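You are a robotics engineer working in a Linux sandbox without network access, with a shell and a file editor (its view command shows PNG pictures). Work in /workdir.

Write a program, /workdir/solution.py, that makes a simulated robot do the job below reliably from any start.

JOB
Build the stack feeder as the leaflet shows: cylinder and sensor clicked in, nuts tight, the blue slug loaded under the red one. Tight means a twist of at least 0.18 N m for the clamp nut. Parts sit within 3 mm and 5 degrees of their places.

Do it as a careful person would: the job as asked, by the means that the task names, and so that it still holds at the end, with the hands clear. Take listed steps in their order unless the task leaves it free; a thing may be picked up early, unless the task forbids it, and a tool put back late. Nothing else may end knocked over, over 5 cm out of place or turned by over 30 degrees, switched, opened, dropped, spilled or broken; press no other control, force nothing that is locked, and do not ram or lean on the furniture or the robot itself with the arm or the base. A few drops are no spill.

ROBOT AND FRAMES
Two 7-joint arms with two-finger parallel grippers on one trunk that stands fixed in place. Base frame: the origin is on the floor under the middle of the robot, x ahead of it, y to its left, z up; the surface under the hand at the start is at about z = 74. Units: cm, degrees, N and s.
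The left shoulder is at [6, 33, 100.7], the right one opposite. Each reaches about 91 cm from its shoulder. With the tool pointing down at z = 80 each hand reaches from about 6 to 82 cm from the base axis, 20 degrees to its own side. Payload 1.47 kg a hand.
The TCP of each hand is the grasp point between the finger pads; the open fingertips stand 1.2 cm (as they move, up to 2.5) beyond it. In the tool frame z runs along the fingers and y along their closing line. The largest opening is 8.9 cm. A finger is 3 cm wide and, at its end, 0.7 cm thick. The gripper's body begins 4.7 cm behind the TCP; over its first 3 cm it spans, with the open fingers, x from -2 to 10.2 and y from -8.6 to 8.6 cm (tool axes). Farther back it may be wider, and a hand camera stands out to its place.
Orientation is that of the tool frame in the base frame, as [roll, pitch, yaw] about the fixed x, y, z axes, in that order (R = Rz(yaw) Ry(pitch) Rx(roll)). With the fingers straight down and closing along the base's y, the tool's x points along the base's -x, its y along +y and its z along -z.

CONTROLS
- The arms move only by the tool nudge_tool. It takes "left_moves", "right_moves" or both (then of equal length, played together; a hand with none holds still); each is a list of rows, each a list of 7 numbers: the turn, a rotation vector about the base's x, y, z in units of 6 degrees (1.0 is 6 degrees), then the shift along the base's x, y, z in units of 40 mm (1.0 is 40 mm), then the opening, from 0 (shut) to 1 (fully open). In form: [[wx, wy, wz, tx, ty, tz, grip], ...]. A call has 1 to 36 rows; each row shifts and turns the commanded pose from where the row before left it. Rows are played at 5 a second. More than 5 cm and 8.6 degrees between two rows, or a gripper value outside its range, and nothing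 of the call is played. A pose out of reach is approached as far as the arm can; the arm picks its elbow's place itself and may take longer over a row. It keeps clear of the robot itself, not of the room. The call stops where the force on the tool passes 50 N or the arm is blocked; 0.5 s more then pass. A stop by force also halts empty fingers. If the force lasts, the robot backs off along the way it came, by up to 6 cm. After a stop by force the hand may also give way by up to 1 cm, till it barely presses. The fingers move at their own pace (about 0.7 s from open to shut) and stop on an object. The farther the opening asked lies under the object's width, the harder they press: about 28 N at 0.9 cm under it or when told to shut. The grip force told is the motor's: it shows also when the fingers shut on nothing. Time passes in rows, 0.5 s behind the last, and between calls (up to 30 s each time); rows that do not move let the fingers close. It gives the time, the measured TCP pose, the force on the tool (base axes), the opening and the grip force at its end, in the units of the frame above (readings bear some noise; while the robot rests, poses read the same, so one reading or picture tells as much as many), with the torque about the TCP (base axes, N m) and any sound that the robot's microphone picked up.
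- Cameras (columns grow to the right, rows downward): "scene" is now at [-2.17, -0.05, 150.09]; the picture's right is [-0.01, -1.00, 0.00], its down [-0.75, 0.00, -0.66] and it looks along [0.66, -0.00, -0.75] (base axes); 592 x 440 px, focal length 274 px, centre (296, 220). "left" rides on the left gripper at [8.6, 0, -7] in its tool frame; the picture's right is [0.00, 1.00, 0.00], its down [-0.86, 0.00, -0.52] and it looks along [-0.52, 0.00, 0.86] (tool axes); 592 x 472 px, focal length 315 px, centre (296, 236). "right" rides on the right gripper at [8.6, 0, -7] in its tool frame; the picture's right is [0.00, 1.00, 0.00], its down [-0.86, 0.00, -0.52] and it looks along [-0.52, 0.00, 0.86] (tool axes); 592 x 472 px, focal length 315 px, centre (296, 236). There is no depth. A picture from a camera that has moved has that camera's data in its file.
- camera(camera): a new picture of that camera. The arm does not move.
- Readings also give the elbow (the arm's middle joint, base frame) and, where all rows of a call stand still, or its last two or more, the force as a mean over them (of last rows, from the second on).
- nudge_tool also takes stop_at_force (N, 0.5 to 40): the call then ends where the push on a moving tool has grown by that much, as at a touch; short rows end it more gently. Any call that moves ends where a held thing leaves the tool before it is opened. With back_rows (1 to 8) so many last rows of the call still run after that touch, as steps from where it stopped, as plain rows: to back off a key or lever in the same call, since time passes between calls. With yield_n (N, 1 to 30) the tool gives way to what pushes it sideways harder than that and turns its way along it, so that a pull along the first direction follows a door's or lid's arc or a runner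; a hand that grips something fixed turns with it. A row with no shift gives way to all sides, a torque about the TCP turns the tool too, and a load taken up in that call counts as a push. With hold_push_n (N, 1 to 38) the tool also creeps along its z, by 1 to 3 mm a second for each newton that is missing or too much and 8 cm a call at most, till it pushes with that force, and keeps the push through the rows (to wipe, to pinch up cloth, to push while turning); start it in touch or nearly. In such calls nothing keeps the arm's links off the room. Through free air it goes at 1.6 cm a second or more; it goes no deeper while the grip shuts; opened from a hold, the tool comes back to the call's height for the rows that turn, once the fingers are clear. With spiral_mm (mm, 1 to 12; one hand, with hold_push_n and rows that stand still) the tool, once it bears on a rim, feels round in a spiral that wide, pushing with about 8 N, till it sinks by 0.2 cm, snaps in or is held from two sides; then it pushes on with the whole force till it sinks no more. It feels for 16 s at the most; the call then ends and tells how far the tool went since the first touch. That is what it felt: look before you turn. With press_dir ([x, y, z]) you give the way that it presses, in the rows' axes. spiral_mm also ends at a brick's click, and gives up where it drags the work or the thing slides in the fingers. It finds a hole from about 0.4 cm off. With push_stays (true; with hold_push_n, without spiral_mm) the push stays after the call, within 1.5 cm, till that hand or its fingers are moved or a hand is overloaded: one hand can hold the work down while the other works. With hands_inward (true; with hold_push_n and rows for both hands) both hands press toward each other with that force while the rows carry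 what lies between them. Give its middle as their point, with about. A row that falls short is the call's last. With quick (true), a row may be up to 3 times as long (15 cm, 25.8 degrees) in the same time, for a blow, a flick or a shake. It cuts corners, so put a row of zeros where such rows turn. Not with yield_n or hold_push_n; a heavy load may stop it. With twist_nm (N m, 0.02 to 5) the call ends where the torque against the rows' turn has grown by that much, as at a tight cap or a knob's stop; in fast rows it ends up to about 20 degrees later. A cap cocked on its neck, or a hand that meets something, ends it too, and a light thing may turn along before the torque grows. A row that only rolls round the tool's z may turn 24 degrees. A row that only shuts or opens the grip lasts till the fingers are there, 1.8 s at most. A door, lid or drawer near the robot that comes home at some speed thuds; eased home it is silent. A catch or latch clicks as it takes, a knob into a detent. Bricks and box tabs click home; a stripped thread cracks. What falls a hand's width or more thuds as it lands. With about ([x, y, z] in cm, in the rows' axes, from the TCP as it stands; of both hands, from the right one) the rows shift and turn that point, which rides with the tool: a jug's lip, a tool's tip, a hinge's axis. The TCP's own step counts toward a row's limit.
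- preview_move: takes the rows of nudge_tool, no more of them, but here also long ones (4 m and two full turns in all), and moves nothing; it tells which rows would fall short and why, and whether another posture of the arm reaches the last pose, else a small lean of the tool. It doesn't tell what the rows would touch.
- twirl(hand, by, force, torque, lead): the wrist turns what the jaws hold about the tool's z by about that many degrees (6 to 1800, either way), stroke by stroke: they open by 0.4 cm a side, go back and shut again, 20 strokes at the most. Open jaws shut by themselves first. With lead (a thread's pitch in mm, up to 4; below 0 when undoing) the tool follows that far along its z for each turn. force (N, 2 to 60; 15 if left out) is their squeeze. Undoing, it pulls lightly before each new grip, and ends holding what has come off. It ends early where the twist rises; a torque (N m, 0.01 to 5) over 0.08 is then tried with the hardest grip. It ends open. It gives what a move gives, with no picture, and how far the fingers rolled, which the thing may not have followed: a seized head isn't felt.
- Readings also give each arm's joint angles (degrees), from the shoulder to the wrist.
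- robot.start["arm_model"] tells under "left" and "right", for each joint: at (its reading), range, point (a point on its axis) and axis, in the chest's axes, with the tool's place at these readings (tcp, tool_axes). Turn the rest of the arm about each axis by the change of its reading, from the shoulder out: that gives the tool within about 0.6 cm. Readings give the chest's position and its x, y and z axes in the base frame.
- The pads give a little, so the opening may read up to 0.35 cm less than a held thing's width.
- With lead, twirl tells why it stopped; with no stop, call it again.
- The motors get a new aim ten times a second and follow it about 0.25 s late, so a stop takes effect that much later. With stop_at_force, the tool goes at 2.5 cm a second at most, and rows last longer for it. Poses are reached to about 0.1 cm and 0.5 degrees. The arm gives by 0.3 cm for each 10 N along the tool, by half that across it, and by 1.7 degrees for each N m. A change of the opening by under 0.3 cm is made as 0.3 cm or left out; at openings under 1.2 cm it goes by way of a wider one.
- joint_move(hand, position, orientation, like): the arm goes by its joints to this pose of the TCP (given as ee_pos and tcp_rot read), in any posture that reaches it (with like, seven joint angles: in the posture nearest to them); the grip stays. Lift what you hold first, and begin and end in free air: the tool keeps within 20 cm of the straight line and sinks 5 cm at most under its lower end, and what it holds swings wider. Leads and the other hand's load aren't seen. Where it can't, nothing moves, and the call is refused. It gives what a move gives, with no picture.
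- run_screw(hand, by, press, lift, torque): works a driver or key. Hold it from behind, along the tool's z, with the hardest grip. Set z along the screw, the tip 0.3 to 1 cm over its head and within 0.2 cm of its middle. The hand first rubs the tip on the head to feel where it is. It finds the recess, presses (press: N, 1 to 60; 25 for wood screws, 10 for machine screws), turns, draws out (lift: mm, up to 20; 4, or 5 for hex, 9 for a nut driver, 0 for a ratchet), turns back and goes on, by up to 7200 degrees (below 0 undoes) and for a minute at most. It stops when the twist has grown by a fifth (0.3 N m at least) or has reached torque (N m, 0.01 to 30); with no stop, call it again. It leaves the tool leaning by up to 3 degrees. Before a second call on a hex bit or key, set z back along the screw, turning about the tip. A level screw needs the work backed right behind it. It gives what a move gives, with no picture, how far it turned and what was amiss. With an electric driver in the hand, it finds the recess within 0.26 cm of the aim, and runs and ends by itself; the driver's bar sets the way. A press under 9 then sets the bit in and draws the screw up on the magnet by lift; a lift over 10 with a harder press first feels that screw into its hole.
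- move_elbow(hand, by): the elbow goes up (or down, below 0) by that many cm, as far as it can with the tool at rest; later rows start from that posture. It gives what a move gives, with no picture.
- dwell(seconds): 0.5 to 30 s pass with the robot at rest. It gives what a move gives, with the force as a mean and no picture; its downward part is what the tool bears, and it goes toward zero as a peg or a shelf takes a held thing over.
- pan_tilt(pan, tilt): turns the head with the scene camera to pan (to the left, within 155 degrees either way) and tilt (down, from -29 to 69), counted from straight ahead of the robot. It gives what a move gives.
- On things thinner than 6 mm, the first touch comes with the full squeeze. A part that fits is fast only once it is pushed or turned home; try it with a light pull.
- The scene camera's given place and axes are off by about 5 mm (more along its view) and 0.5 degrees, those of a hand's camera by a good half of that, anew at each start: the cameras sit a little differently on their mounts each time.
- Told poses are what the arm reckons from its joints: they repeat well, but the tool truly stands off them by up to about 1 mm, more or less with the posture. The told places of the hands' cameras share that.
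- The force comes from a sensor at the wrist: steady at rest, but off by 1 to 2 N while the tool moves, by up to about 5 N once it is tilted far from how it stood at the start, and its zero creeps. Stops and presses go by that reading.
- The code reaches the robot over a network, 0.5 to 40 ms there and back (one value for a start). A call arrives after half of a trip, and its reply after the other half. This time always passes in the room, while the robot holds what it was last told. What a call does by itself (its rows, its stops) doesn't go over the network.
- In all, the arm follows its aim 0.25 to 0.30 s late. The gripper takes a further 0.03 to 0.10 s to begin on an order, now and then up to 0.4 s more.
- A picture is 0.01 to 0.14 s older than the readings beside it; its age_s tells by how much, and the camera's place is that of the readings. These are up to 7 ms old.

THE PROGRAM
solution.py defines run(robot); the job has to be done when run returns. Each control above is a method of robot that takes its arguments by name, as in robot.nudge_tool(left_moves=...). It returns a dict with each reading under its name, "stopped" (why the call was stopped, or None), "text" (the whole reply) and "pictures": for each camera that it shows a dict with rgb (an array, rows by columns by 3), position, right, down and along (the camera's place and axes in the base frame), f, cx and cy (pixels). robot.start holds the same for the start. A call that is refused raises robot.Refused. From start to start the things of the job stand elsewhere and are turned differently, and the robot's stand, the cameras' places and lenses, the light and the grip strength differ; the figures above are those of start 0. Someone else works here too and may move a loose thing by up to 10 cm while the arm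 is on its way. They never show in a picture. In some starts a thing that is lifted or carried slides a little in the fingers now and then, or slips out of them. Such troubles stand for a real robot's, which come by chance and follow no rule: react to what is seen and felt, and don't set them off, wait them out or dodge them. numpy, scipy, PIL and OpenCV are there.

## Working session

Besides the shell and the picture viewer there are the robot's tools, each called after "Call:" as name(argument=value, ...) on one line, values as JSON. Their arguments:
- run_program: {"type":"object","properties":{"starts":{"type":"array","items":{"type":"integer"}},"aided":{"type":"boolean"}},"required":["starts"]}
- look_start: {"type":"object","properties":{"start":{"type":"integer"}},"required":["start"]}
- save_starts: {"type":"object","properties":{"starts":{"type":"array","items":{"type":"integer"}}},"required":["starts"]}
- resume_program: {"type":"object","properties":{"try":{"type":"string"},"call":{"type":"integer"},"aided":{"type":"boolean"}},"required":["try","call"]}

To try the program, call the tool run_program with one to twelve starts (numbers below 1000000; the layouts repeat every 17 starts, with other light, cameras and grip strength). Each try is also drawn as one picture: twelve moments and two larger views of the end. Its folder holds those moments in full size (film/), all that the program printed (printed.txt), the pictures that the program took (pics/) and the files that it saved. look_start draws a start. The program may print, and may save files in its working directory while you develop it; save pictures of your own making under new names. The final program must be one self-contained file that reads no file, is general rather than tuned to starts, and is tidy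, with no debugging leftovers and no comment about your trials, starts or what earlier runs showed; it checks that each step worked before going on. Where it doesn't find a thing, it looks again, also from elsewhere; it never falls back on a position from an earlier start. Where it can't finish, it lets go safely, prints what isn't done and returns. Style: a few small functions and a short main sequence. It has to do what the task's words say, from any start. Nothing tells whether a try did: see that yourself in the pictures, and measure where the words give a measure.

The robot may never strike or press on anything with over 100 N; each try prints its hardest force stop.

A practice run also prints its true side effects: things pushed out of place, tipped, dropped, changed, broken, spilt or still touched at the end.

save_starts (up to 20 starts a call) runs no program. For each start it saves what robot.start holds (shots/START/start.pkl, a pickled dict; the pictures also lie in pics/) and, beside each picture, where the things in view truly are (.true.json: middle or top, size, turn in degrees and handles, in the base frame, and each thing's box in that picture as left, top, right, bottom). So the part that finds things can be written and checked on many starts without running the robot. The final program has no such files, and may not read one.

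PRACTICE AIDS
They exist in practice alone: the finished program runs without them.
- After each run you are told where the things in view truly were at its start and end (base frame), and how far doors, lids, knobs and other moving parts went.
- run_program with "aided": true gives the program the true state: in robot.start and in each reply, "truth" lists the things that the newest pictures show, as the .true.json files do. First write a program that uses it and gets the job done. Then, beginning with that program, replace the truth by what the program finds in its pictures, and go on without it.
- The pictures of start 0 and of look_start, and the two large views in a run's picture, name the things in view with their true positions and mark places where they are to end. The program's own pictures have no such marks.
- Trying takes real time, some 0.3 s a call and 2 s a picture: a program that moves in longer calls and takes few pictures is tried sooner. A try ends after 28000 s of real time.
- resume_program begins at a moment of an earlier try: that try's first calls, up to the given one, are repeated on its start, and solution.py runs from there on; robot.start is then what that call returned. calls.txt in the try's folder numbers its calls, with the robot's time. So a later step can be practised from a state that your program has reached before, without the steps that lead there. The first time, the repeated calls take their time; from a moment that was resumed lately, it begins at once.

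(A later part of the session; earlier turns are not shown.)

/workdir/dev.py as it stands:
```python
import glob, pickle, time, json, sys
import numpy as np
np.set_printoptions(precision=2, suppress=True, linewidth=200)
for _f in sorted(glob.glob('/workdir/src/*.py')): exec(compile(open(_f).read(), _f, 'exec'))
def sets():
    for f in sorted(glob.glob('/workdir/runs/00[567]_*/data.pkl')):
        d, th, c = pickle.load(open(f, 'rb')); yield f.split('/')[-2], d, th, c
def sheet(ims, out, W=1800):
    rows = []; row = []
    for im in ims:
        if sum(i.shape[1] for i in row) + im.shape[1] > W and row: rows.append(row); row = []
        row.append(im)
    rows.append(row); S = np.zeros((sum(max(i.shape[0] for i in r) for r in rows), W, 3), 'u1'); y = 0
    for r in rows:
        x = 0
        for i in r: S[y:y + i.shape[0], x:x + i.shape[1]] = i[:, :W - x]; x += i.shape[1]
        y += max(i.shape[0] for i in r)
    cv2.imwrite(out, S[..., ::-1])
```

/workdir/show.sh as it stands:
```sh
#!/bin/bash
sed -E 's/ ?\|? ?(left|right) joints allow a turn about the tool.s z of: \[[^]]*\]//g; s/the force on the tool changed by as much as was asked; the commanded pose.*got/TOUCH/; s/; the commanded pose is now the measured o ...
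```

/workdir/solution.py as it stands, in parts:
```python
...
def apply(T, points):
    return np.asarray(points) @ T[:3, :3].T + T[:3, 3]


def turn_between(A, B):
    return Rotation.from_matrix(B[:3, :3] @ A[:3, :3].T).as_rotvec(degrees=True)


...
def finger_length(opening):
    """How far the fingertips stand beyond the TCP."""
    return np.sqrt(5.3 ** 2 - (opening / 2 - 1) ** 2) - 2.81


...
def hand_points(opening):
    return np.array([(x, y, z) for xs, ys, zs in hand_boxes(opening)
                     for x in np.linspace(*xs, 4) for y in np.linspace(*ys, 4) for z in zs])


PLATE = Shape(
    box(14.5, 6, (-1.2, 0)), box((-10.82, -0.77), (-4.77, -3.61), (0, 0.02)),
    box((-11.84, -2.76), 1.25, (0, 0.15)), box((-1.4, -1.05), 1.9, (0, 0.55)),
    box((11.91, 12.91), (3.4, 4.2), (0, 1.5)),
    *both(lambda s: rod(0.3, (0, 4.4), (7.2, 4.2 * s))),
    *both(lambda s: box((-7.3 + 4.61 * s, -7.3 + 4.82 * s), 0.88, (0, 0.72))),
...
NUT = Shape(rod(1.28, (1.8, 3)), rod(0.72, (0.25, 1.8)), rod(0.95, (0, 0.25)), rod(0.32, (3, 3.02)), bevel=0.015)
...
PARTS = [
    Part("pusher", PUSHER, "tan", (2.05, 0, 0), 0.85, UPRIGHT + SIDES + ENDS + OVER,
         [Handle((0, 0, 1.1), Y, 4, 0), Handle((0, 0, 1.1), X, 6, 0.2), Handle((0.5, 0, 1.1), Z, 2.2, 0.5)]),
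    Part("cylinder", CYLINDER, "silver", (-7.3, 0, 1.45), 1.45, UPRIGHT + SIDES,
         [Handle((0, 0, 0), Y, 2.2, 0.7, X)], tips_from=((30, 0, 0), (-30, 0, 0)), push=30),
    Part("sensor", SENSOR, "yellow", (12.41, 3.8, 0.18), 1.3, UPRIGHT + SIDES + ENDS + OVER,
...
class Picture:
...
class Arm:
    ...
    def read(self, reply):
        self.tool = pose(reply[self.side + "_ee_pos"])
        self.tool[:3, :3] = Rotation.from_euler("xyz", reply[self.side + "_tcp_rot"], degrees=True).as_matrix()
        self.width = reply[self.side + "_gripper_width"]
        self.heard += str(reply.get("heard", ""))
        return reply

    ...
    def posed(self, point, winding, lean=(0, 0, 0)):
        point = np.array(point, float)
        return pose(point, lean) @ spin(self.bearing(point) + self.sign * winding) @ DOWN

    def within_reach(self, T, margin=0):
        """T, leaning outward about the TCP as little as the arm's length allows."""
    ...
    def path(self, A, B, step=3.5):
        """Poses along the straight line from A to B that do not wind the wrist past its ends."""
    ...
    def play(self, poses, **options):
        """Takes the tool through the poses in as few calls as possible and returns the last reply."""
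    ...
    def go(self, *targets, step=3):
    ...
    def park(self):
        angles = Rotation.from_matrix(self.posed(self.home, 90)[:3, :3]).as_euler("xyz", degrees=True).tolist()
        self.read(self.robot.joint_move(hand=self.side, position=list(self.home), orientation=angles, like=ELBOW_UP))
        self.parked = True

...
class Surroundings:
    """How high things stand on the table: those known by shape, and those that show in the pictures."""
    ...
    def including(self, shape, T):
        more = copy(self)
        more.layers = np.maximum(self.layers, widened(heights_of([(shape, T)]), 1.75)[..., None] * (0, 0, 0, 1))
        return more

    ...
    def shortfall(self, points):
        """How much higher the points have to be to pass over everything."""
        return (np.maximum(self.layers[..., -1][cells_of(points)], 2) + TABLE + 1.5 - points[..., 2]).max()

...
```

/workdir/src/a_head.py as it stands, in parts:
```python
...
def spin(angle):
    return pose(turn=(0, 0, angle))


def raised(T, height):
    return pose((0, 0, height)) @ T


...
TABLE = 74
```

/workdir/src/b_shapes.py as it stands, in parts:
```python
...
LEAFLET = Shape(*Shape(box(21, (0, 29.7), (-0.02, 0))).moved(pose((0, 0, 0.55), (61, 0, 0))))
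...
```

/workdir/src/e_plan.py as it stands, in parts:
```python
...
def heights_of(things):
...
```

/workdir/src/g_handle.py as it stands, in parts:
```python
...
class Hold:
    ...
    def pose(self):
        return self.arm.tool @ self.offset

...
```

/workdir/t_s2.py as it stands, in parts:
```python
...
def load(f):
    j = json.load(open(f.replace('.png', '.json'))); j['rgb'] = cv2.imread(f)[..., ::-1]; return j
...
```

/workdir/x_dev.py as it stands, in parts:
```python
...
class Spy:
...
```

```bash
cd /workdir; sed -i 's/^sed -E .s/sed -E '"'"'s\/ ?\\|? ?stops so far: [^|]*\/\/; s/' show.sh; cat show.sh; ./show.sh 014 190 | grep -v "^  before\|^  gripped\|\] *$\|TOUCH" ; grep -n -m1 -B3 "stops so far" runs/014*/printed.txt | cut -c1-300
```

```text
#!/bin/bash
sed -E 's/ ?\|? ?stops so far: [^|]*//; s/ ?\|? ?(left|right) joints allow a turn about the tool.s z of: \[[^]]*\]//g; s/the force on the tool changed by as much as was asked; the commanded pose.*got/TOUCH/; s/; the commanded pose is now the measured one//' runs/$1*/printed.txt | grep -v "nudge_tool {[^}]*}\] *$\|nudge_tool \] *$\|twirl \]$\|joint_move \]$\|dwell \]$\|nudge_tool {[^}]*}\]$" | cut -c1-${2:-250}
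calibrated left [ 0.08 -0.16 -0.26] [-0.29 -0.03 -0.05] [69.47 10.26 75.2 ] 0.81
calibrated right [-0.22  0.11  0.04] [ 0.01 -0.2   0.  ] [69.49 10.13 75.2 ] 0.82
  in hand [-0.    0.01 -0.06] [ 0.  -0.5 -0.1] 0.78 truth [ 0.01 -0.   -0.03] tilt 0/1
  in hand [0.03 0.01 0.02] [ 0.  -0.1 -0.1] 0.79 truth [ 0.01  0.05 -0.01] tilt 0/1
  in hand [-0.03  0.06  0.04] [ 0.  -0.1 -0. ] 0.58 truth [0.04 0.05 0.04] tilt 31/30
  in hand [0.1  0.   0.01] [-0.   0.  -0.1] 0.6 truth [ 0.05 -0.02  0.02] tilt 0/0
  in hand [ 0.04 -0.   -0.01] [-0.   0.1 -0.1] 0.6 truth [ 0.01 -0.03 -0.03] tilt 0/0
    [126 t=263.6 nudge_tool {'hold_push_n': 30, 'spiral_mm': 2}] | the left tool went since the first touch: [-0.06, 0.03, -0.16] | heard: snap | stopped in row 8 (left hand): it sank and be
  in hand [0.05 0.03 0.02] [ 0.  -0.2 -0. ] 0.63 truth [ 0.08 -0.03  0.02] tilt 90/90
  in hand [-0.02  0.   -0.04] [-0.  -0.3 -0. ] 0.67 SLID [ 0.3  -0.    0.41] [ 0.  16.3 -0. ] 0.84 truth [ 0.04  0.55 -0.15] tilt 0/16
  in hand [ 0.03  0.04 -0.  ] [-0.   0.1 -0. ] 0.69 truth [-0.05  0.   -0.03] tilt 1/0
  in hand [0.02 0.   0.02] [-0. -0. -0.] 0.68 truth [-0.05  0.07 -0.02] tilt 1/0
    [213 t=442.6 nudge_tool {'hold_push_n': 25, 'spiral_mm': 2}] | the right tool went since the first touch: [-0.12, -0.06, -0.12] | heard: snap | stopped in row 8 (right hand): it sank and
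  in hand [0.04 0.04 0.13] [ 0.  -1.6  0. ] 0.66 truth [-0.02  0.03 -0.03] tilt 2/2
  in hand [-0.03  0.04 -0.02] [-0.  -0.3  0. ] 0.68 truth [-0.01  0.03  0.01] tilt 0/0
    [250 t=517.4 nudge_tool {'hold_push_n': 8, 'spiral_mm': 2}] | the right tool went since the first touch: [-0.02, -0.03, -3.1] | stopped in row 8 (right hand): it sank and bears again, or
  in hand [-0.06  0.08 -0.06] [-0.  0. -0.] 0.6 truth [0.07 0.08 0.06] tilt 0/0
  in hand [-0.   -0.01 -0.  ] [-0.   0.1 -0. ] 0.64 truth [0.01 0.06 0.03] tilt 1/0
    [293 t=611.5 nudge_tool ]| stopped in row 21 (left hand): the force on the tool passed its limit at 57 N (the readings are from after the stop)
    [305 t=697.7 twirl ]| fingers rolled: 1080.0 | strokes: 7
    [306 t=699.2 nudge_tool ] left hand out of reach, approached as far as the arm can: row 4 (row 4: joint 7 at its end (1 is at the shoulder); short by 0.0 cm and 6.0 degrees)
    [307 t=759.0 twirl ]| fingers rolled: 880.0 | strokes: 6
    [308 t=760.5 nudge_tool ] left hand out of reach, approached as far as the arm can: row 4 (row 4: joint 7 at its end (1 is at the shoulder); short by 0.0 cm and 7.0 degrees)
    [309 t=761.2 nudge_tool {'stop_at_force': 8}] left hand out of reach, approached as far as the arm can: row 1 (row 1: joint 7 at its end (1 is at the shoulder); short by 0.0 cm and 7.0 d
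    [310 t=793.3 twirl ]| fingers rolled: 163.0 | strokes: 4 | stopped: the twist at the wrist rose to the torque asked for
  in hand [-0.02  0.07 -0.04] [0.  0.1 0. ] 0.53 truth [-0.03  0.01 -0.03] tilt 1/0
  in hand [ 0.01  0.02 -0.  ] [0.  0.2 0. ] 0.55 truth [-0.02 -0.03 -0.03] tilt 0/0
    [350 t=939.9 twirl ]| fingers rolled: 1070.0 | strokes: 7
    [352 t=1008.8 twirl ]| fingers rolled: 1060.0 | strokes: 7
    [354 t=1028.1 twirl ]| fingers rolled: 37.0 | strokes: 2 | stopped: the twist at the wrist rose to the torque asked for
  in hand [-0.05  0.1  -0.02] [ 0.1 -0.2 -0. ] 0.7 truth [ 0.   -0.04 -0.04] tilt 0/1
  in hand [ 0.01 -0.01  0.04] [ 0.   0.2 -0. ] 0.64 truth [-0.04 -0.01 -0.01] tilt 0/0
  in hand [ 0.    0.05 -0.03] [ 0.  -0.1 -0. ] 0.66 truth [-0.03  0.05  0.04] tilt 0/0
  in hand [ 0.01  0.03 -0.01] [ 0.  -0.1 -0. ] 0.7 truth [-0.07  0.01 -0.03] tilt 0/0
  in hand [ 0.02  0.08 -0.02] [ 0.  -0.1  0. ] 0.67 truth [-0.03  0.02  0.  ] tilt 0/0
  in hand [ 0.01  0.   -0.01] [ 0.  -0.1  0. ] 0.67 truth [-0.06  0.05 -0.05] tilt 0/0
    [458 t=1231.9 nudge_tool ] | heard: thud
The stack feeder is built.
233-    [289 t=596.4 nudge_tool ] right joints allow a turn about the tool's z of: [180.0, -200.0]
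234-    [290 t=598.2 nudge_tool ] right joints allow a turn about the tool's z of: [180.0, -200.0]
235-    [291 t=603.2 nudge_tool ] right joints allow a turn about the tool's z of: [250.0, -270.0]
236:    [293 t=611.5 nudge_tool ] left joints allow a turn about the tool's z of: [200.0, -190.0] | stops so far: 1, the hardest at 57 N | stopped in row 21 (left hand): the force on the tool passed its limit at 57 N (the readings are from after the stop); the commanded pose is now the measured one
```

```bash
cd /workdir && cat > show.sh <<'E'
#!/bin/bash
sed -E 's/ ?\|? ?stops so far: [0-9]+, the hardest at [0-9]+ N//; s/ ?\|? ?(left|right) joints allow a turn about the tool.s z of: \[[^]]*\]//g; s/the force on the tool changed by as much as was asked; the commanded pose.*got/TOUCH/; s/; the commanded pose is now the measured one//' runs/$1*/printed.txt | grep -vE '^    \[[0-9]+ t=[0-9.]+ [a-z_]+ (\{[^}]*\})?\] *$' | cut -c1-${2:-250}
E
./show.sh 014 220 | sed -n '/===== sensor/,/===== tube/p' | grep -v "^  before\|^  gripped\|TOUCH"; sed -n '286,300p' runs/014*/calls.txt; ls runs/014*/film runs/014*/pics | tr '\n' ' ' | cut -c1-600
```

```text
===== sensor [135]
recognised sensor [67.7  29.82 74.  ] [66.14 30.5  74.84] [75. 59. 59.] 0.69 [0.89 1.  ]
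plan sensor left False 2 pick lean [0. 0. 0.] 169.0 place lean [-0.  0. -0.] 94.0 [52.2 32.  74.8] [90.  0.  0.]
  in hand [0.05 0.03 0.02] [ 0.  -0.2 -0. ] 0.63 truth [ 0.08 -0.03  0.02] tilt 90/90
  set down [ 0.02  0.   -0.02]
recognised sensor [52.27 31.98 74.82] [52.24 32.05 74.84] [90.  0.  0.] 0.76 [1. 1.]
plan sensor left False 2 pick lean [30.  0.  0.] 96.0 place lean [-60.   0.  -0.] 121.0 [58.5 -0.2 74. ] [0. 0. 0.]
  in hand [-0.02  0.   -0.04] [-0.  -0.3 -0. ] 0.67 SLID [ 0.3  -0.    0.41] [ 0.  16.3 -0. ] 0.84 truth [ 0.04  0.55 -0.15] tilt 0/16
  set down [ 0.02 -0.02  0.13]
recognised sensor [58.52 -0.26 74.17] [58.48  0.8  74.04] [ 0. -0.  1.] 0.74 [1.   0.41]
plan sensor right True 2 pick lean [7. 0. 0.] 122.0 place lean [ 0. -7.  0.] 204.0 [73.3 -2.2 75.4] [ -0.   0. -90.]
  in hand [ 0.03  0.04 -0.  ] [-0.   0.1 -0. ] 0.69 truth [-0.05  0.   -0.03] tilt 1/0
  base [-0.01 -0.07  0.02] [ 0.    0.   -0.07] 0.85 miss [-0.05  0.04 -2.55] [ 0.4 -0.2 -0.3]
  in hand [0.02 0.   0.02] [-0. -0. -0.] 0.68 truth [-0.05  0.07 -0.02] tilt 1/0
  base [-0.02 -0.07  0.03] [ 0.    0.   -0.08] 0.85 miss [-0.05 -0.02 -1.83] [-0.1 -0.2  0.2]
  lowered [0.12 0.03 0.14]
    [213 t=442.6 nudge_tool {'hold_push_n': 25, 'spiral_mm': 2}] | the right tool went since the first touch: [-0.12, -0.06, -0.12] | heard: snap | stopped in row 8 (right hand): it sank and bears again, or is held from 
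  pressed [0.12 0.04 0.01]
  sits [-0.01  0.08  0.05] [ 1.  -0.3  1.5] 0.67 [0.8  0.59]
===== bridge [223]
recognised bridge [ 63.09 -24.17  74.  ] [ 63.15 -24.32  74.  ] [   0.   -0. -117.] 0.8 [0.64 0.56]
plan bridge right True 5.6 pick lean [-3. -6. -0.] 216.0 place lean [ 0. -7.  0.] 210.0 [69.5  3.  75.2] [ -0.   0. -90.]
  in hand [0.04 0.04 0.13] [ 0.  -1.6  0. ] 0.66 truth [-0.02  0.03 -0.03] tilt 2/2
  base [-0.   -0.02  0.07] [ 0.    0.   -0.07] 0.88 miss [ 0.06 -0.   -5.41] [ 0.  -1.7 -0.2]
  in hand [-0.03  0.04 -0.02] [-0.  -0.3  0. ] 0.68 truth [-0.01  0.03  0.01] tilt 0/0
  base [-0.01 -0.04  0.05] [ 0.    0.   -0.07] 0.83 miss [ 0.01 -0.02 -4.87] [ 0.  -0.4 -0.2]
  lowered [0.03 0.03 3.08]
    [250 t=517.4 nudge_tool {'hold_push_n': 8, 'spiral_mm': 2}] | the right tool went since the first touch: [-0.02, -0.03, -3.1] | stopped in row 8 (right hand): it sank and bears again, or is held from two sides
  pressed [ 0.02 -0.   -0.02]
  sits [ 0.04  0.   -0.02] [-0.5 -0.2 -0. ] 0.71 [0.56 0.62]
===== near nut [263]
recognised near nut [ 70.42 -12.11  74.  ] [ 69.68 -12.36  74.  ] [-0.  0. 63.] 0.78 [1.   0.99]
plan near nut right True 2.6 pick lean [-0.  0.  0.] 202.0 place lean [0. 0. 0.] 189.0 [65.3  3.  78.7] [ 0.  0. 90.]
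  in hand [-0.06  0.08 -0.06] [-0.  0. -0.] 0.6 truth [0.07 0.08 0.06] tilt 0/0
  base [-0.03 -0.04 -0.  ] [-0.   -0.   -0.07] 0.76 miss [-0.06  0.01 -2.23] [ 0.1  0.2 -0.2]
  in hand [-0.   -0.01 -0.  ] [-0.   0.1 -0. ] 0.64 truth [0.01 0.06 0.03] tilt 1/0
  base [-0.03 -0.02 -0.01] [-0.    0.   -0.09] 0.76 miss [ 0.09  0.01 -1.57] [ 0.1 -0.1  0.3]
  lowered [-0.01 -0.05  0.57]
    [293 t=611.5 nudge_tool ] | stopped in row 21 (left hand): the force on the tool passed its limit at 57 N (the readings are from after the stop)
TROUBLE the left hand did not get to its aim [293]
  sits [ 0.02 -0.03  0.56] [-0.2  0.1 -0. ] 0.72 [0.99 0.98]
    [305 t=697.7 twirl ] | fingers rolled: 1080.0 | strokes: 7
  twirled [-0.01  0.11 -0.15] [-0.09  0.05  0.  ]
    [306 t=699.2 nudge_tool ] left hand out of reach, approached as far as the arm can: row 4 (row 4: joint 7 at its end (1 is at the shoulder); short by 0.0 cm and 6.0 degrees)
    [307 t=759.0 twirl ] | fingers rolled: 880.0 | strokes: 6
  twirled [-0.01  0.14 -0.46] [0.62 0.44 0.  ]
    [308 t=760.5 nudge_tool ] left hand out of reach, approached as far as the arm can: row 4 (row 4: joint 7 at its end (1 is at the shoulder); short by 0.0 cm and 7.0 degrees)
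    [309 t=761.2 nudge_tool {'stop_at_force': 8}] left hand out of reach, approached as far as the arm can: row 1 (row 1: joint 7 at its end (1 is at the shoulder); short by 0.0 cm and 7.0 degrees)
    [310 t=793.3 twirl ] | fingers rolled: 163.0 | strokes: 4 | stopped: the twist at the wrist rose to the torque asked for
  twirled [ 0.01  0.13 -0.54] [0.53 0.09 0.  ]
  sits [ 0.05 -0.05 -0.05] [-0.4 -0.6 -0.1] 0.71 [1.   0.98]
===== far nut [318]
recognised far nut [ 50.4  -17.42  74.  ] [ 49.79 -17.61  74.  ] [  -0.   -0. -153.] 0.77 [0.99 0.99]
plan far nut left True 2.6 pick lean [-5. -5. -0.] 189.0 place lean [-3. -6. -0.] 182.0 [73.7  3.  78.7] [  -0.    0. -135.]
  in hand [-0.02  0.07 -0.04] [0.  0.1 0. ] 0.53 truth [-0.03  0.01 -0.03] tilt 1/0
  base [-0.    0.05  0.07] [0.   0.   0.15] 0.84 miss [ 0.07  0.15 -2.15] [-0.3  0.3 -0.1]
  in hand [ 0.01  0.02 -0.  ] [0.  0.2 0. ] 0.55 truth [-0.02 -0.03 -0.03] tilt 0/0
  base [0.01 0.05 0.08] [ 0.   -0.    0.12] 0.83 miss [ 0.    0.03 -1.54] [ 0.3 -0.  -0. ]
  lowered [ 0.01 -0.07  0.53]
    [350 t=939.9 twirl ] | fingers rolled: 1070.0 | strokes: 7
  twirled [-0.14  0.19 -0.5 ] [-3.35 -5.07 -0.  ]
    [352 t=1008.8 twirl ] | fingers rolled: 1060.0 | strokes: 7
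  twirled [-0.21  0.23 -0.01] [-3.19 -4.97 -0.  ]
    [354 t=1028.1 twirl ] | fingers rolled: 37.0 | strokes: 2 | stopped: the twist at the wrist rose to the torque asked for
  twirled [-0.21  0.21 -0.05] [-2.66 -5.66 -0.  ]
  sits [ 0.05 -0.05 -0.06] [-0.7 -0.5 -0.2] 0.73 [0.99 1.  ]
===== tube [362]
286 592.5 s dwell
287 592.5 s camera
288 595.4 s nudge_tool
289 596.4 s nudge_tool
290 598.2 s nudge_tool
291 603.2 s nudge_tool
292 606.1 s joint_move
293 611.5 s nudge_tool
294 615.9 s nudge_tool
295 616.7 s nudge_tool
296 617.7 s dwell
297 617.7 s camera
298 625.5 s nudge_tool
299 626.3 s nudge_tool
300 627.1 s nudge_tool
runs/014_start50/film: 00_0s.png 01_44s.png 02_74s.png 03_130s.png 04_209s.png 05_289s.png 06_436s.png 07_551s.png 08_698s.png 09_865s.png 10_1052s.png 11_1244s.png  runs/014_start50/pics: 000_left.json 000_left.png 000_right.json 000_right.png 000_scene.json 000_scene.png 005_scene.json 005_scene.png 009_left.json 009_left.png 013_left.json 013_left.png 016_left.json 016_left.png 020_left.json 020_left.png 026_right.json 026_right.png 030_right.json 030_right.png 033_right.json 033_right.png 037_right.json 037_right.png 040_scene.json 040_scene.png 041_scene.json 041_scene.png 045_left.json 0
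```

```bash
cd /workdir && ./show.sh 014 150 | grep "^recognised" | tail -4; cat > x_r.py <<'E'

def run(robot):
    print(robot.start['text'])
    for c in ('left', 'scene', 'right'): robot.camera(camera=c)
E
cat src/*.py x_dev.py x_r.py > solution.py
```

```text
recognised far nut [ 50.4  -17.42  74.  ] [ 49.79 -17.61  74.  ] [  -0.   -0. -153.] 0.77 [0.99 0.99]
recognised tube [60.67 -9.7  74.  ] [59.17 -9.53 74.  ] [ 0. -0. -2.] 0.84 [0.91 0.99]
recognised blue slug [61.89 25.57 74.  ] [61.21 25.39 74.  ] [ 0.  0. 95.] 0.8 [1. 1.]
recognised red slug [55.47  7.17 74.  ] [55.04  7.09 74.  ] [  -0.    0. -168.] 0.77 [1. 1.]
```

Call:
resume_program(try="014_start50", call=293, aided=true)

```text
start 50: the program ran to its end; ended at 612 s after 3 calls; force stops 1, the hardest at 57 N; side effects: none; picture: runs/015_start50/film.png
truly, at the start (base frame, cm): feed pusher middle [54.3, 15.7, 75.1], turned -86.0 degrees; tube bridge middle [63.2, -24.3, 76.3], turned -117.0 degrees; stack tube middle [59.2, -9.5, 79.0], turned 178.0 degrees; test slug middle [61.3, 25.4, 75.2], turned 0.0 degrees; test slug middle [55.0, 7.0, 75.2], turned 46.0 degrees; feed cylinder middle [61.4, 43.3, 75.3], turned -25.0 degrees; light sensor middle [68.2, 30.0, 74.8], turned 77.0 degrees; clamp nut middle [69.7, -12.3, 75.5], turned 55.0 degrees; clamp nut middle [49.8, -17.5, 75.5], turned 127.0 degrees
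truly, at the end (base frame, cm): feed pusher middle [69.5, 8.1, 76.3], turned -90.0 degrees; tube bridge middle [69.5, 3.0, 77.5], turned -90.0 degrees; stack tube middle [59.2, -9.5, 79.0], turned 178.0 degrees; test slug middle [61.3, 25.4, 75.2], turned 0.0 degrees; test slug middle [55.0, 7.0, 75.2], turned 46.0 degrees; feed cylinder middle [69.5, 15.9, 77.2], turned -90.0 degrees; light sensor middle [73.3, -2.2, 77.4], turned -90.0 degrees; clamp nut middle [65.3, 3.0, 80.8], turned 55.0 degrees; clamp nut middle [49.8, -17.5, 75.5], turned 127.0 degrees; leaflet middle [91.7, 10.0, 87.3], turned -106.0 degrees; camera tray middle [66.5, -44.5, 75.7], turned -90.0 degrees
t: 611.5
left_ee_pos: [63.32, 3.98, 83.61]
left_tcp_rot: [179.7, 2.9, -28.8]
left_wrist_force: [-1.9, 0.2, -0.4]
left_moment: [-0.02, -0.26, -0.02]
left_gripper_width: 3.44
left_finger_force: 0.1
left_joint angles: [11.4, 46.2, 23.1, 74.2, -17.7, 66.1, 7.3]
left_elbow: [29.59, 26.1, 117.51]
right_ee_pos: [32.98, -48.02, 102.95]
right_tcp_rot: [180.0, 0.1, 60.7]
right_wrist_force: [-0.4, 0.4, -0.4]
right_moment: [-0.07, -0.06, 0.01]
right_gripper_width: 3.44
right_finger_force: 0.0
right_joint angles: [-28.4, -33.6, -0.5, 137.0, -0.4, 76.6, -89.5]
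right_elbow: [-4.51, -27.39, 128.0]
left joints allow a turn about the tool's z of: [200.0, -190.0]
chest position: [0.02, -0.03, 100.69]
chest axes: [[1.0, -0.0001, 0.0], [0.0001, 1.0, 0.0001], [0.0, -0.0001, 1.0]]
head pan, tilt: [-0.1, 50.0]
stops so far: 1, the hardest at 57 N
stopped in row 21 (left hand): the force on the tool passed its limit at 57 N (the readings are from after the stop); the commanded pose is now the measured one
```

```bash
cd /workdir && cat > t_x.py <<'E'
from dev import *
class R: start = pickle.load(open('shots/0/start.pkl', 'rb'))
arm = Arm(R, 'left'); arm.tool = arm.posed(arm.home, 90); arm.width = 3.44
plate = pose((69.5, 10.2, 75.2), (0, 0, -90))
known = [(PLATE, plate)] + [(p.shape, plate @ pose(p.place)) for p in PARTS[:4]]
sc = Picture(R.start['pictures']['scene'])
around = Surroundings(known, [sc]).including(NUT, plate @ pose((7.2, -4.2, 4)))
grip = (plate @ pose(PARTS[4].place))[:3, 3] + (2.2 + finger_length(2.6)) * Z
target = arm.within_reach(arm.posed(grip, 180), margin=.4)
points = hand_points(3.4)
print([round(T[2, 3] + around.shortfall(apply(T, points)), 1) for T in arm.path(arm.tool, target, 1)][-20:], grip)
E
python t_x.py; sed -n '/^def travel/,/^def look_from/p' runs/014_start50/solution.py
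```

```text
[np.float64(79.9), np.float64(79.9), np.float64(79.9), np.float64(81.4), np.float64(81.4), np.float64(81.4), np.float64(81.4), np.float64(81.4), np.float64(81.4), np.float64(81.4), np.float64(81.4), np.float64(81.4), np.float64(81.4), np.float64(81.4), np.float64(86.1), np.float64(86.2), np.float64(86.2), np.float64(86.2), np.float64(86.2), np.float64(86.2)] [65.3   3.   83.38]
def travel(arm, target, around, load=np.empty((0, 3))):
    """Takes the hand, and the points of its load, over everything on the table to the target."""
    points = np.vstack([hand_points(round(arm.width, 1)), load])
    ends = arm.tool, target
    height = max(T[2, 3] + around.shortfall(apply(T, points)) for T in [arm.tool] + arm.path(*ends, 1))
    arm.go(*(raised(T, max(0, height - T[2, 3])) for T in ends))
    if height > target[2, 3] + 0.01:
        arm.ease(target)


def look_from(arm, T, around):
```

```bash
cd /workdir && ls runs/015_start50/pics; python -c "
import cv2,glob,numpy as np
f=sorted(glob.glob('runs/015_start50/pics/*left.png'))[-1]; g=sorted(glob.glob('runs/015_start50/pics/*scene.png'))[-1]
a=cv2.imread(f); b=cv2.imread(g); cv2.imwrite('v/a.png',np.hstack([a[:440],b]))"
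```

```text
340_left.json
340_left.png
341_scene.json
341_scene.png
342_right.json
342_right.png
```

View /workdir/v/a.png

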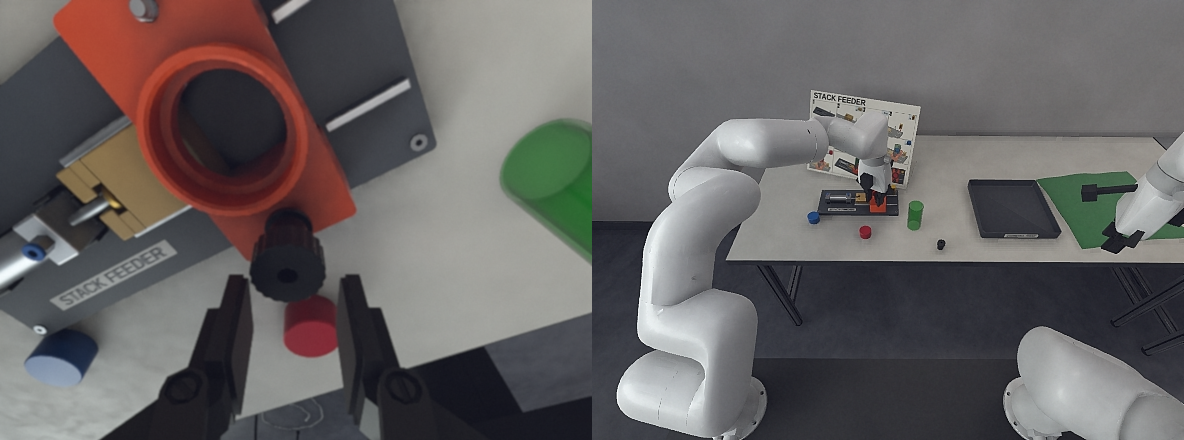

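```bash
cd /workdir && cat > x_r.py <<'E'

def run(robot):
    robot = Spy(robot)
    print(robot.start['left_ee_pos'], robot.start['left_tcp_rot'], robot.start['left_joint angles'])
    class R: start = dict(robot.start, arm_model={s: {'point': [[6, 33 * k, 0]]} for s, k in (('left', 1), ('right', -1))})
    arm = Arm(R, 'left'); arm.robot = robot; arm.opening = 3.4
    target = arm.posed((65.3, 3, 90), 180)
    for k in range(2):
        poses = arm.path(arm.tool, target, 3)
        r = arm.play(poses); print(len(poses), arm.tool[:3, 3], r['t'], r['left_joint angles'])
        arm.read(robot.dwell(seconds=1)); print(arm.tool[:3, 3])
        arm.go(arm.posed(arm.home, 90)); arm.park()
E
cat src/*.py x_dev.py x_r.py > solution.py; python -c "
import pickle; s=pickle.load(open('shots/0/start.pkl','rb')); print(s['arm_model']['left']['point'][0], s['chest position'])"; grep -n "left" runs/014_start50/printed.txt | sed -n '/\[1[78][0-9]/,/\[29[0-9]/p' | cut -c1-170 | tail -12
```

```text
[6.0, 33.0, 0.0] [0.01, -0.02, 100.72]
405:    [447 t=1217.3 nudge_tool {'stop_at_force': 5}] left joints allow a turn about the tool's z of: [210.0, -220.0] | stops so far: 1, the hardest at 57 N
406:    [448 t=1218.9 nudge_tool ] left joints allow a turn about the tool's z of: [210.0, -220.0] | stops so far: 1, the hardest at 57 N
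408:    [449 t=1220.1 nudge_tool ] left joints allow a turn about the tool's z of: [210.0, -220.0] | stops so far: 1, the hardest at 57 N
409:    [450 t=1223.1 nudge_tool ] left joints allow a turn about the tool's z of: [190.0, -180.0] | stops so far: 1, the hardest at 57 N
410:    [451 t=1223.8 nudge_tool {'stop_at_force': 8}] left joints allow a turn about the tool's z of: [190.0, -180.0] | stops so far: 1, the hardest at 57 N
414:    [454 t=1226.4 nudge_tool {'stop_at_force': 8}] left joints allow a turn about the tool's z of: [190.0, -180.0] | stops so far: 1, the hardest at 57 N
418:    [457 t=1230.9 nudge_tool {'stop_at_force': 4}] left joints allow a turn about the tool's z of: [190.0, -180.0] | stops so far: 1, the hardest at 57 N
420:    [458 t=1231.9 nudge_tool ] left joints allow a turn about the tool's z of: [190.0, -180.0] | heard: thud | stops so far: 1, the hardest at 57 N
421:    [459 t=1233.5 nudge_tool ] left joints allow a turn about the tool's z of: [190.0, -180.0] | stops so far: 1, the hardest at 57 N
422:    [460 t=1235.2 nudge_tool ] left joints allow a turn about the tool's z of: [200.0, -200.0] | stops so far: 1, the hardest at 57 N
423:    [461 t=1236.0 nudge_tool {'stop_at_force': 8}] left joints allow a turn about the tool's z of: [200.0, -200.0] | stops so far: 1, the hardest at 57 N
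427:    [464 t=1241.6 nudge_tool ] left joints allow a turn about the tool's z of: [260.0, -260.0] | stops so far: 1, the hardest at 57 N
```

Call:
resume_program(try="014_start50", call=292)

```text
start 50: the program ran to its end; ended at 628 s after 8 calls; force stops 0; side effects: none; picture: runs/016_start50/film.png
truly, at the start (base frame, cm): feed pusher middle [54.3, 15.7, 75.1], turned -86.0 degrees; tube bridge middle [63.2, -24.3, 76.3], turned -117.0 degrees; stack tube middle [59.2, -9.5, 79.0], turned 178.0 degrees; test slug middle [61.3, 25.4, 75.2], turned 0.0 degrees; test slug middle [55.0, 7.0, 75.2], turned 46.0 degrees; feed cylinder middle [61.4, 43.3, 75.3], turned -25.0 degrees; light sensor middle [68.2, 30.0, 74.8], turned 77.0 degrees; clamp nut middle [69.7, -12.3, 75.5], turned 55.0 degrees; clamp nut middle [49.8, -17.5, 75.5], turned 127.0 degrees
truly, at the end (base frame, cm): feed pusher middle [69.5, 8.1, 76.3], turned -90.0 degrees; tube bridge middle [69.5, 3.0, 77.5], turned -90.0 degrees; stack tube middle [59.2, -9.5, 79.0], turned 178.0 degrees; test slug middle [61.3, 25.4, 75.2], turned 0.0 degrees; test slug middle [55.0, 7.0, 75.2], turned 46.0 degrees; feed cylinder middle [69.5, 15.9, 77.2], turned -90.0 degrees; light sensor middle [73.3, -2.2, 77.4], turned -90.0 degrees; clamp nut middle [65.3, 3.0, 80.8], turned 71.0 degrees; clamp nut middle [49.8, -17.5, 75.5], turned 127.0 degrees; camera tray middle [66.5, -44.5, 75.7], turned -90.0 degrees
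[33.01, 48.03, 102.99] [-180.0, 0.2, -60.8] [-28.2, -33.6, -0.6, 136.9, -0.6, 76.7, -89.4]
    [1 t=610.5 nudge_tool ] left joints allow a turn about the tool's z of: [200.0, -180.0]
19 [65.29  3.03 90.14] 610.5 [12.1, 45.8, 24.9, 64.7, -18.4, 73.3, 8.7]
[65.21  3.02 90.07]
    [3 t=616.4 nudge_tool ] left joints allow a turn about the tool's z of: [170.0, -350.0]
    [5 t=621.6 nudge_tool ] left joints allow a turn about the tool's z of: [190.0, -180.0]
19 [65.27  2.98 90.18] 621.6 [13.2, 45.6, 23.2, 64.4, -17.0, 73.4, 8.1]
[65.28  3.   90.06]
    [7 t=627.5 nudge_tool ] left joints allow a turn about the tool's z of: [170.0, -350.0]
```

```bash
cd /workdir && sed -n '/set down \[ 0.02 -0.02  0.13\]/,/^plan sensor right/p' runs/014_start50/printed.txt | cut -c1-260; sed -n '176,196p' runs/014_start50/calls.txt | tr '\n' ';'; diff <(sed -n '/^def tighten/,/^def move_on/p' runs/014_start50/solution.py) <(sed -n '/^def tighten/,/^def move_on/p' src/g_handle.py); sed -n '/^def move_on/,/^def build_in/p' runs/014_start50/solution.py | grep -v '#D'
```

```text
  set down [ 0.02 -0.02  0.13]
    [185 t=380.4 nudge_tool ] left joints allow a turn about the tool's z of: [130.0, -300.0]
    [186 t=382.2 nudge_tool ] left joints allow a turn about the tool's z of: [130.0, -300.0]
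    [187 t=386.8 nudge_tool ] left joints allow a turn about the tool's z of: [200.0, -320.0]
    [190 t=393.5 nudge_tool ] right joints allow a turn about the tool's z of: [320.0, -70.0]
    [193 t=402.5 nudge_tool ] right joints allow a turn about the tool's z of: [60.0, -330.0]
    [194 t=403.3 nudge_tool ] right joints allow a turn about the tool's z of: [70.0, -340.0]
recognised sensor [58.52 -0.26 74.17] [58.48  0.8  74.04] [ 0. -0.  1.] 0.74 [1.   0.41]
plan sensor right True 2 pick lean [7. 0. 0.] 122.0 place lean [ 0. -7.  0.] 204.0 [73.3 -2.2 75.4] [ -0.   0. -90.]
176 366.1 s nudge_tool;177 367.1 s nudge_tool;178 368.3 s nudge_tool;179 371.9 s nudge_tool;180 373.9 s nudge_tool;181 374.9 s dwell;182 374.9 s camera;183 376.6 s nudge_tool;184 379.4 s nudge_tool;185 380.4 s nudge_tool;186 382.2 s nudge_tool;187 386.8 s nudge_tool;188 388.5 s joint_move;189 388.6 s camera;190 393.5 s nudge_tool;191 394.6 s dwell;192 394.6 s camera;193 402.5 s nudge_tool;194 403.3 s nudge_tool;195 404.3 s dwell;196 404.4 s camera;def move_on(bench, part, setbacks, aside=False):
    """Takes the part one move nearer to its place, or to a free spot; tells whether it is there."""
    start = find(bench, part, thorough=setbacks > 0)
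    goals = [pose(spot) for spot in bench.around.free_spots(4)] if aside else [bench.place_of(part)]
    arm, grasp, target, final = plan(bench.arms, part, start, goals, bench.around, setbacks)
    hold = Hold(arm, part, grasp)
    try:
        pick(bench, hold, start)
        (insert if final and not aside else set_down)(bench, hold, target)
    except Trouble:
        if hold.firm:
            set_down(bench, hold, start)
        raise
    finally:
        if arm.opening == 0:
            bench.let_go_at.append(hold.pose[:3, 3])
            bench.around = bench.around.including(part.shape, hold.pose)
        hold.release()
    return final


def build_in(bench, part, setbacks):
```

```bash
cd /workdir && cat >> t_x.py <<'E'
for f in sorted(glob.glob('runs/014_start50/hold_2[89]*.pkl')):
    h = pickle.load(open(f, 'rb')); T = raised(h['tool'] @ h['offset'], -1)
    H = heights_of([(NUT, T)]); print(f, T[:3, 3], H.max(), (H > 0).sum())
    around = Surroundings(known, [sc]).including(NUT, T)
    for w in (2.8, 3.4):
        print([round(float(T[2, 3] + around.shortfall(apply(T, hand_points(w)))), 1) for T in arm.path(arm.tool, target, 1)][-10:])
E
python t_x.py; python - <<'E'
import json
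for n in ('191_right','192_right','182_left','297_left'):
    try: print(n, json.load(open(f'/workdir/runs/014_start50/pics/{n}.json')))
    except Exception as e: pass
E
ls runs/014_start50/pics | grep "png" | sed -n '40,70p' | tr '\n' ' '
```

```text
[np.float64(79.9), np.float64(79.9), np.float64(79.9), np.float64(81.4), np.float64(81.4), np.float64(81.4), np.float64(81.4), np.float64(81.4), np.float64(81.4), np.float64(81.4), np.float64(81.4), np.float64(81.4), np.float64(81.4), np.float64(81.4), np.float64(86.1), np.float64(86.2), np.float64(86.2), np.float64(86.2), np.float64(86.2), np.float64(86.2)] [65.3   3.   83.38]
runs/014_start50/hold_284.pkl [65.36  3.02 79.87] 8.887142 81
[81.5, 81.5, 81.5, 82.7, 86.8, 86.9, 86.9, 86.9, 86.9, 86.9]
[81.4, 81.4, 81.4, 81.4, 86.8, 86.8, 86.8, 86.8, 86.8, 86.8]
runs/014_start50/hold_287.pkl [65.19  2.92 79.26] 8.276301 82
[81.5, 81.5, 81.5, 82.7, 86.2, 86.3, 86.3, 86.3, 86.3, 86.3]
[81.4, 81.4, 81.4, 81.4, 86.2, 86.2, 86.2, 86.2, 86.2, 86.2]
297_left {'position': [58.64, -0.97, 95.93], 'right': [-0.3405, 0.9402, -0.0003], 'down': [0.8025, 0.2908, 0.521], 'along': [0.49, 0.1772, -0.8535], 'f': 314.9, 'cx': 296.0, 'cy': 236.0, 'age_s': 0.027}
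180_left.png 189_left.png 196_scene.png 199_left.png 203_left.png 207_left.png 215_left.png 223_scene.png 226_right.png 230_right.png 235_right.png 243_right.png 246_right.png 254_right.png 260_right.png 263_scene.png 266_right.png 271_right.png 274_right.png 283_right.png 286_right.png 297_left.png 302_left.png 306_scene.png 309_right.png 313_right.png 316_right.png 325_right.png 328_right.png 338_left.png 344_left.png 
```

```bash
cd /workdir && cat > x_r.py <<'E'

def run(robot):
    robot = Spy(robot)
    class R: start = dict(robot.start, arm_model={s: {'point': [[6, 33 * k, 0]]} for s, k in (('left', 1), ('right', -1))})
    arm = Arm(R, 'left'); arm.robot = robot; arm.opening = 3.4
    target = arm.posed((65.3, 3, 86.2), 180)
    poses = arm.path(arm.tool, arm.tool, 3) + arm.path(arm.tool, target, 3)
    r = arm.play(poses); print(len(poses), arm.tool[:3, 3], r['t'], r['left_joint angles'])
    arm.go(raised(arm.tool, 8))
    arm.go(arm.posed((55, 20, 92), 121, (-60, 0, 0)))
    arm.go(arm.posed(arm.home, 121)); print(arm.tool[:3, 3])
    arm.park(); print('parked', arm.tool[:3, 3], turn_between(arm.tool, arm.posed(arm.home, 90)))
    arm.read(robot.dwell(seconds=1)); print(arm.tool[:3, 3])
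E
cat src/*.py x_dev.py x_r.py > solution.py
```

```text
(no output)
```

Call:
resume_program(try="014_start50", call=292)

```text
start 50: the program ran to its end; ended at 623 s after 7 calls; force stops 0; side effects: none; picture: runs/017_start50/film.png
truly, at the start (base frame, cm): feed pusher middle [54.3, 15.7, 75.1], turned -86.0 degrees; tube bridge middle [63.2, -24.3, 76.3], turned -117.0 degrees; stack tube middle [59.2, -9.5, 79.0], turned 178.0 degrees; test slug middle [61.3, 25.4, 75.2], turned 0.0 degrees; test slug middle [55.0, 7.0, 75.2], turned 46.0 degrees; feed cylinder middle [61.4, 43.3, 75.3], turned -25.0 degrees; light sensor middle [68.2, 30.0, 74.8], turned 77.0 degrees; clamp nut middle [69.7, -12.3, 75.5], turned 55.0 degrees; clamp nut middle [49.8, -17.5, 75.5], turned 127.0 degrees
truly, at the end (base frame, cm): feed pusher middle [69.5, 8.1, 76.3], turned -90.0 degrees; tube bridge middle [69.5, 3.0, 77.5], turned -90.0 degrees; stack tube middle [59.2, -9.5, 79.0], turned 178.0 degrees; test slug middle [61.3, 25.4, 75.2], turned 0.0 degrees; test slug middle [55.0, 7.0, 75.2], turned 46.0 degrees; feed cylinder middle [69.5, 15.9, 77.2], turned -90.0 degrees; light sensor middle [73.3, -2.2, 77.4], turned -90.0 degrees; clamp nut middle [65.3, 3.0, 80.8], turned 71.0 degrees; clamp nut middle [49.8, -17.5, 75.5], turned 127.0 degrees; camera tray middle [66.5, -44.5, 75.7], turned -90.0 degrees
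    [1 t=611.3 nudge_tool ] left joints allow a turn about the tool's z of: [200.0, -180.0]
21 [65.21  3.02 86.25] 611.3 [12.3, 47.0, 23.4, 68.9, -18.5, 67.6, 9.1]
    [2 t=612.6 nudge_tool ] left joints allow a turn about the tool's z of: [190.0, -180.0]
    [3 t=615.4 nudge_tool ] left joints allow a turn about the tool's z of: [140.0, -290.0]
    [4 t=618.6 nudge_tool ] left joints allow a turn about the tool's z of: [200.0, -310.0]
    [5 t=619.4 nudge_tool {'stop_at_force': 8}] left joints allow a turn about the tool's z of: [200.0, -320.0]
[ 33.09  47.98 102.95]
parked [ 33.    48.   102.98] [ 0.05 -0.09  0.2 ]
[ 32.99  48.   102.98]
```

```bash
cd /workdir && cat > t_x.py <<'E'
from dev import *
class R: start = pickle.load(open('shots/0/start.pkl', 'rb'))
def load(name):
    d = json.load(open(f'runs/014_start50/pics/{name}.json')); d['rgb'] = cv2.imread(f'runs/014_start50/pics/{name}.png')[..., ::-1]; return Picture(d)
arm = Arm(R, 'left'); arm.tool = arm.posed(arm.home, 90); arm.width = 2.8
plate = pose((69.5, 10.2, 75.2), (0, 0, -90))
leaflet = pose((91.7, 10, TABLE)) @ spin(-106) @ pose((0, -9.65, 0))
known = [(PLATE, plate), (LEAFLET, leaflet)] + [(p.shape, plate @ pose(p.place)) for p in PARTS[:4]]
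pics = [load(n) for n in ('263_scene', '266_right', '271_right')]
h = pickle.load(open('runs/014_start50/hold_287.pkl', 'rb')); T = raised(h['tool'] @ h['offset'], -1)
around = Surroundings(known, pics, [(NUT, pose((69.7, -12.3, 74)))]).including(NUT, T)
print(np.isnan(around.layers).sum(), np.isinf(around.layers).sum(), around.layers.max((0, 1)))
grip = (plate @ pose(PARTS[4].place))[:3, 3] + (2.2 + finger_length(2.6)) * Z
target = arm.within_reach(arm.posed(grip, 180), margin=.4)
print([round(float(T[2, 3] + around.shortfall(apply(T, hand_points(2.8)))), 1) for T in [arm.tool] + arm.path(arm.tool, target, 1)])
E
python t_x.py; grep -n -i "warn" runs/014_start50/printed.txt | head; sed -n '/===== near nut/,/TROUBLE/p' runs/014_start50/printed.txt | cut -c1-130 | tail -12
```

```text
0 0 [26.52 26.52 26.52 26.52]
[81.5, 81.5, 81.5, 81.5, 81.5, 81.5, 81.5, 81.5, 81.5, 81.5, 81.5, 81.5, 81.5, 81.5, 81.5, 81.5, 81.5, 81.5, 81.5, 81.5, 81.5, 81.5, 81.5, 81.5, 81.5, 81.5, 81.5, 80.0, 80.0, 80.0, 81.5, 81.5, 81.5, 81.5, 81.5, 81.5, 81.5, 81.5, 81.5, 81.5, 81.5, 81.5, 81.5, 81.5, 81.5, 81.5, 81.5, 81.5, 81.5, 81.5, 81.5, 81.5, 81.5, 82.7, 86.2, 86.3, 86.3, 86.3, 86.3, 86.3]
  in hand [-0.06  0.08 -0.06] [-0.  0. -0.] 0.6 truth [0.07 0.08 0.06] tilt 0/0
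  base [-0.03 -0.04 -0.  ] [-0.   -0.   -0.07] 0.76 miss [-0.06  0.01 -2.23] [ 0.1  0.2 -0.2]
    [285 t=591.5 nudge_tool {'stop_at_force': 8}] right joints allow a turn about the tool's z of: [180.0, -200.0]
  in hand [-0.   -0.01 -0.  ] [-0.   0.1 -0. ] 0.64 truth [0.01 0.06 0.03] tilt 1/0
  base [-0.03 -0.02 -0.01] [-0.    0.   -0.09] 0.76 miss [ 0.09  0.01 -1.57] [ 0.1 -0.1  0.3]
    [288 t=595.4 nudge_tool {'stop_at_force': 4}] right joints allow a turn about the tool's z of: [180.0, -200.0] | stopped in ro
  lowered [-0.01 -0.05  0.57]
    [289 t=596.4 nudge_tool ] right joints allow a turn about the tool's z of: [180.0, -200.0]
    [290 t=598.2 nudge_tool ] right joints allow a turn about the tool's z of: [180.0, -200.0]
    [291 t=603.2 nudge_tool ] right joints allow a turn about the tool's z of: [250.0, -270.0]
    [293 t=611.5 nudge_tool ] left joints allow a turn about the tool's z of: [200.0, -190.0] | stops so far: 1, the hardest at 57
TROUBLE the left hand did not get to its aim [293]
```

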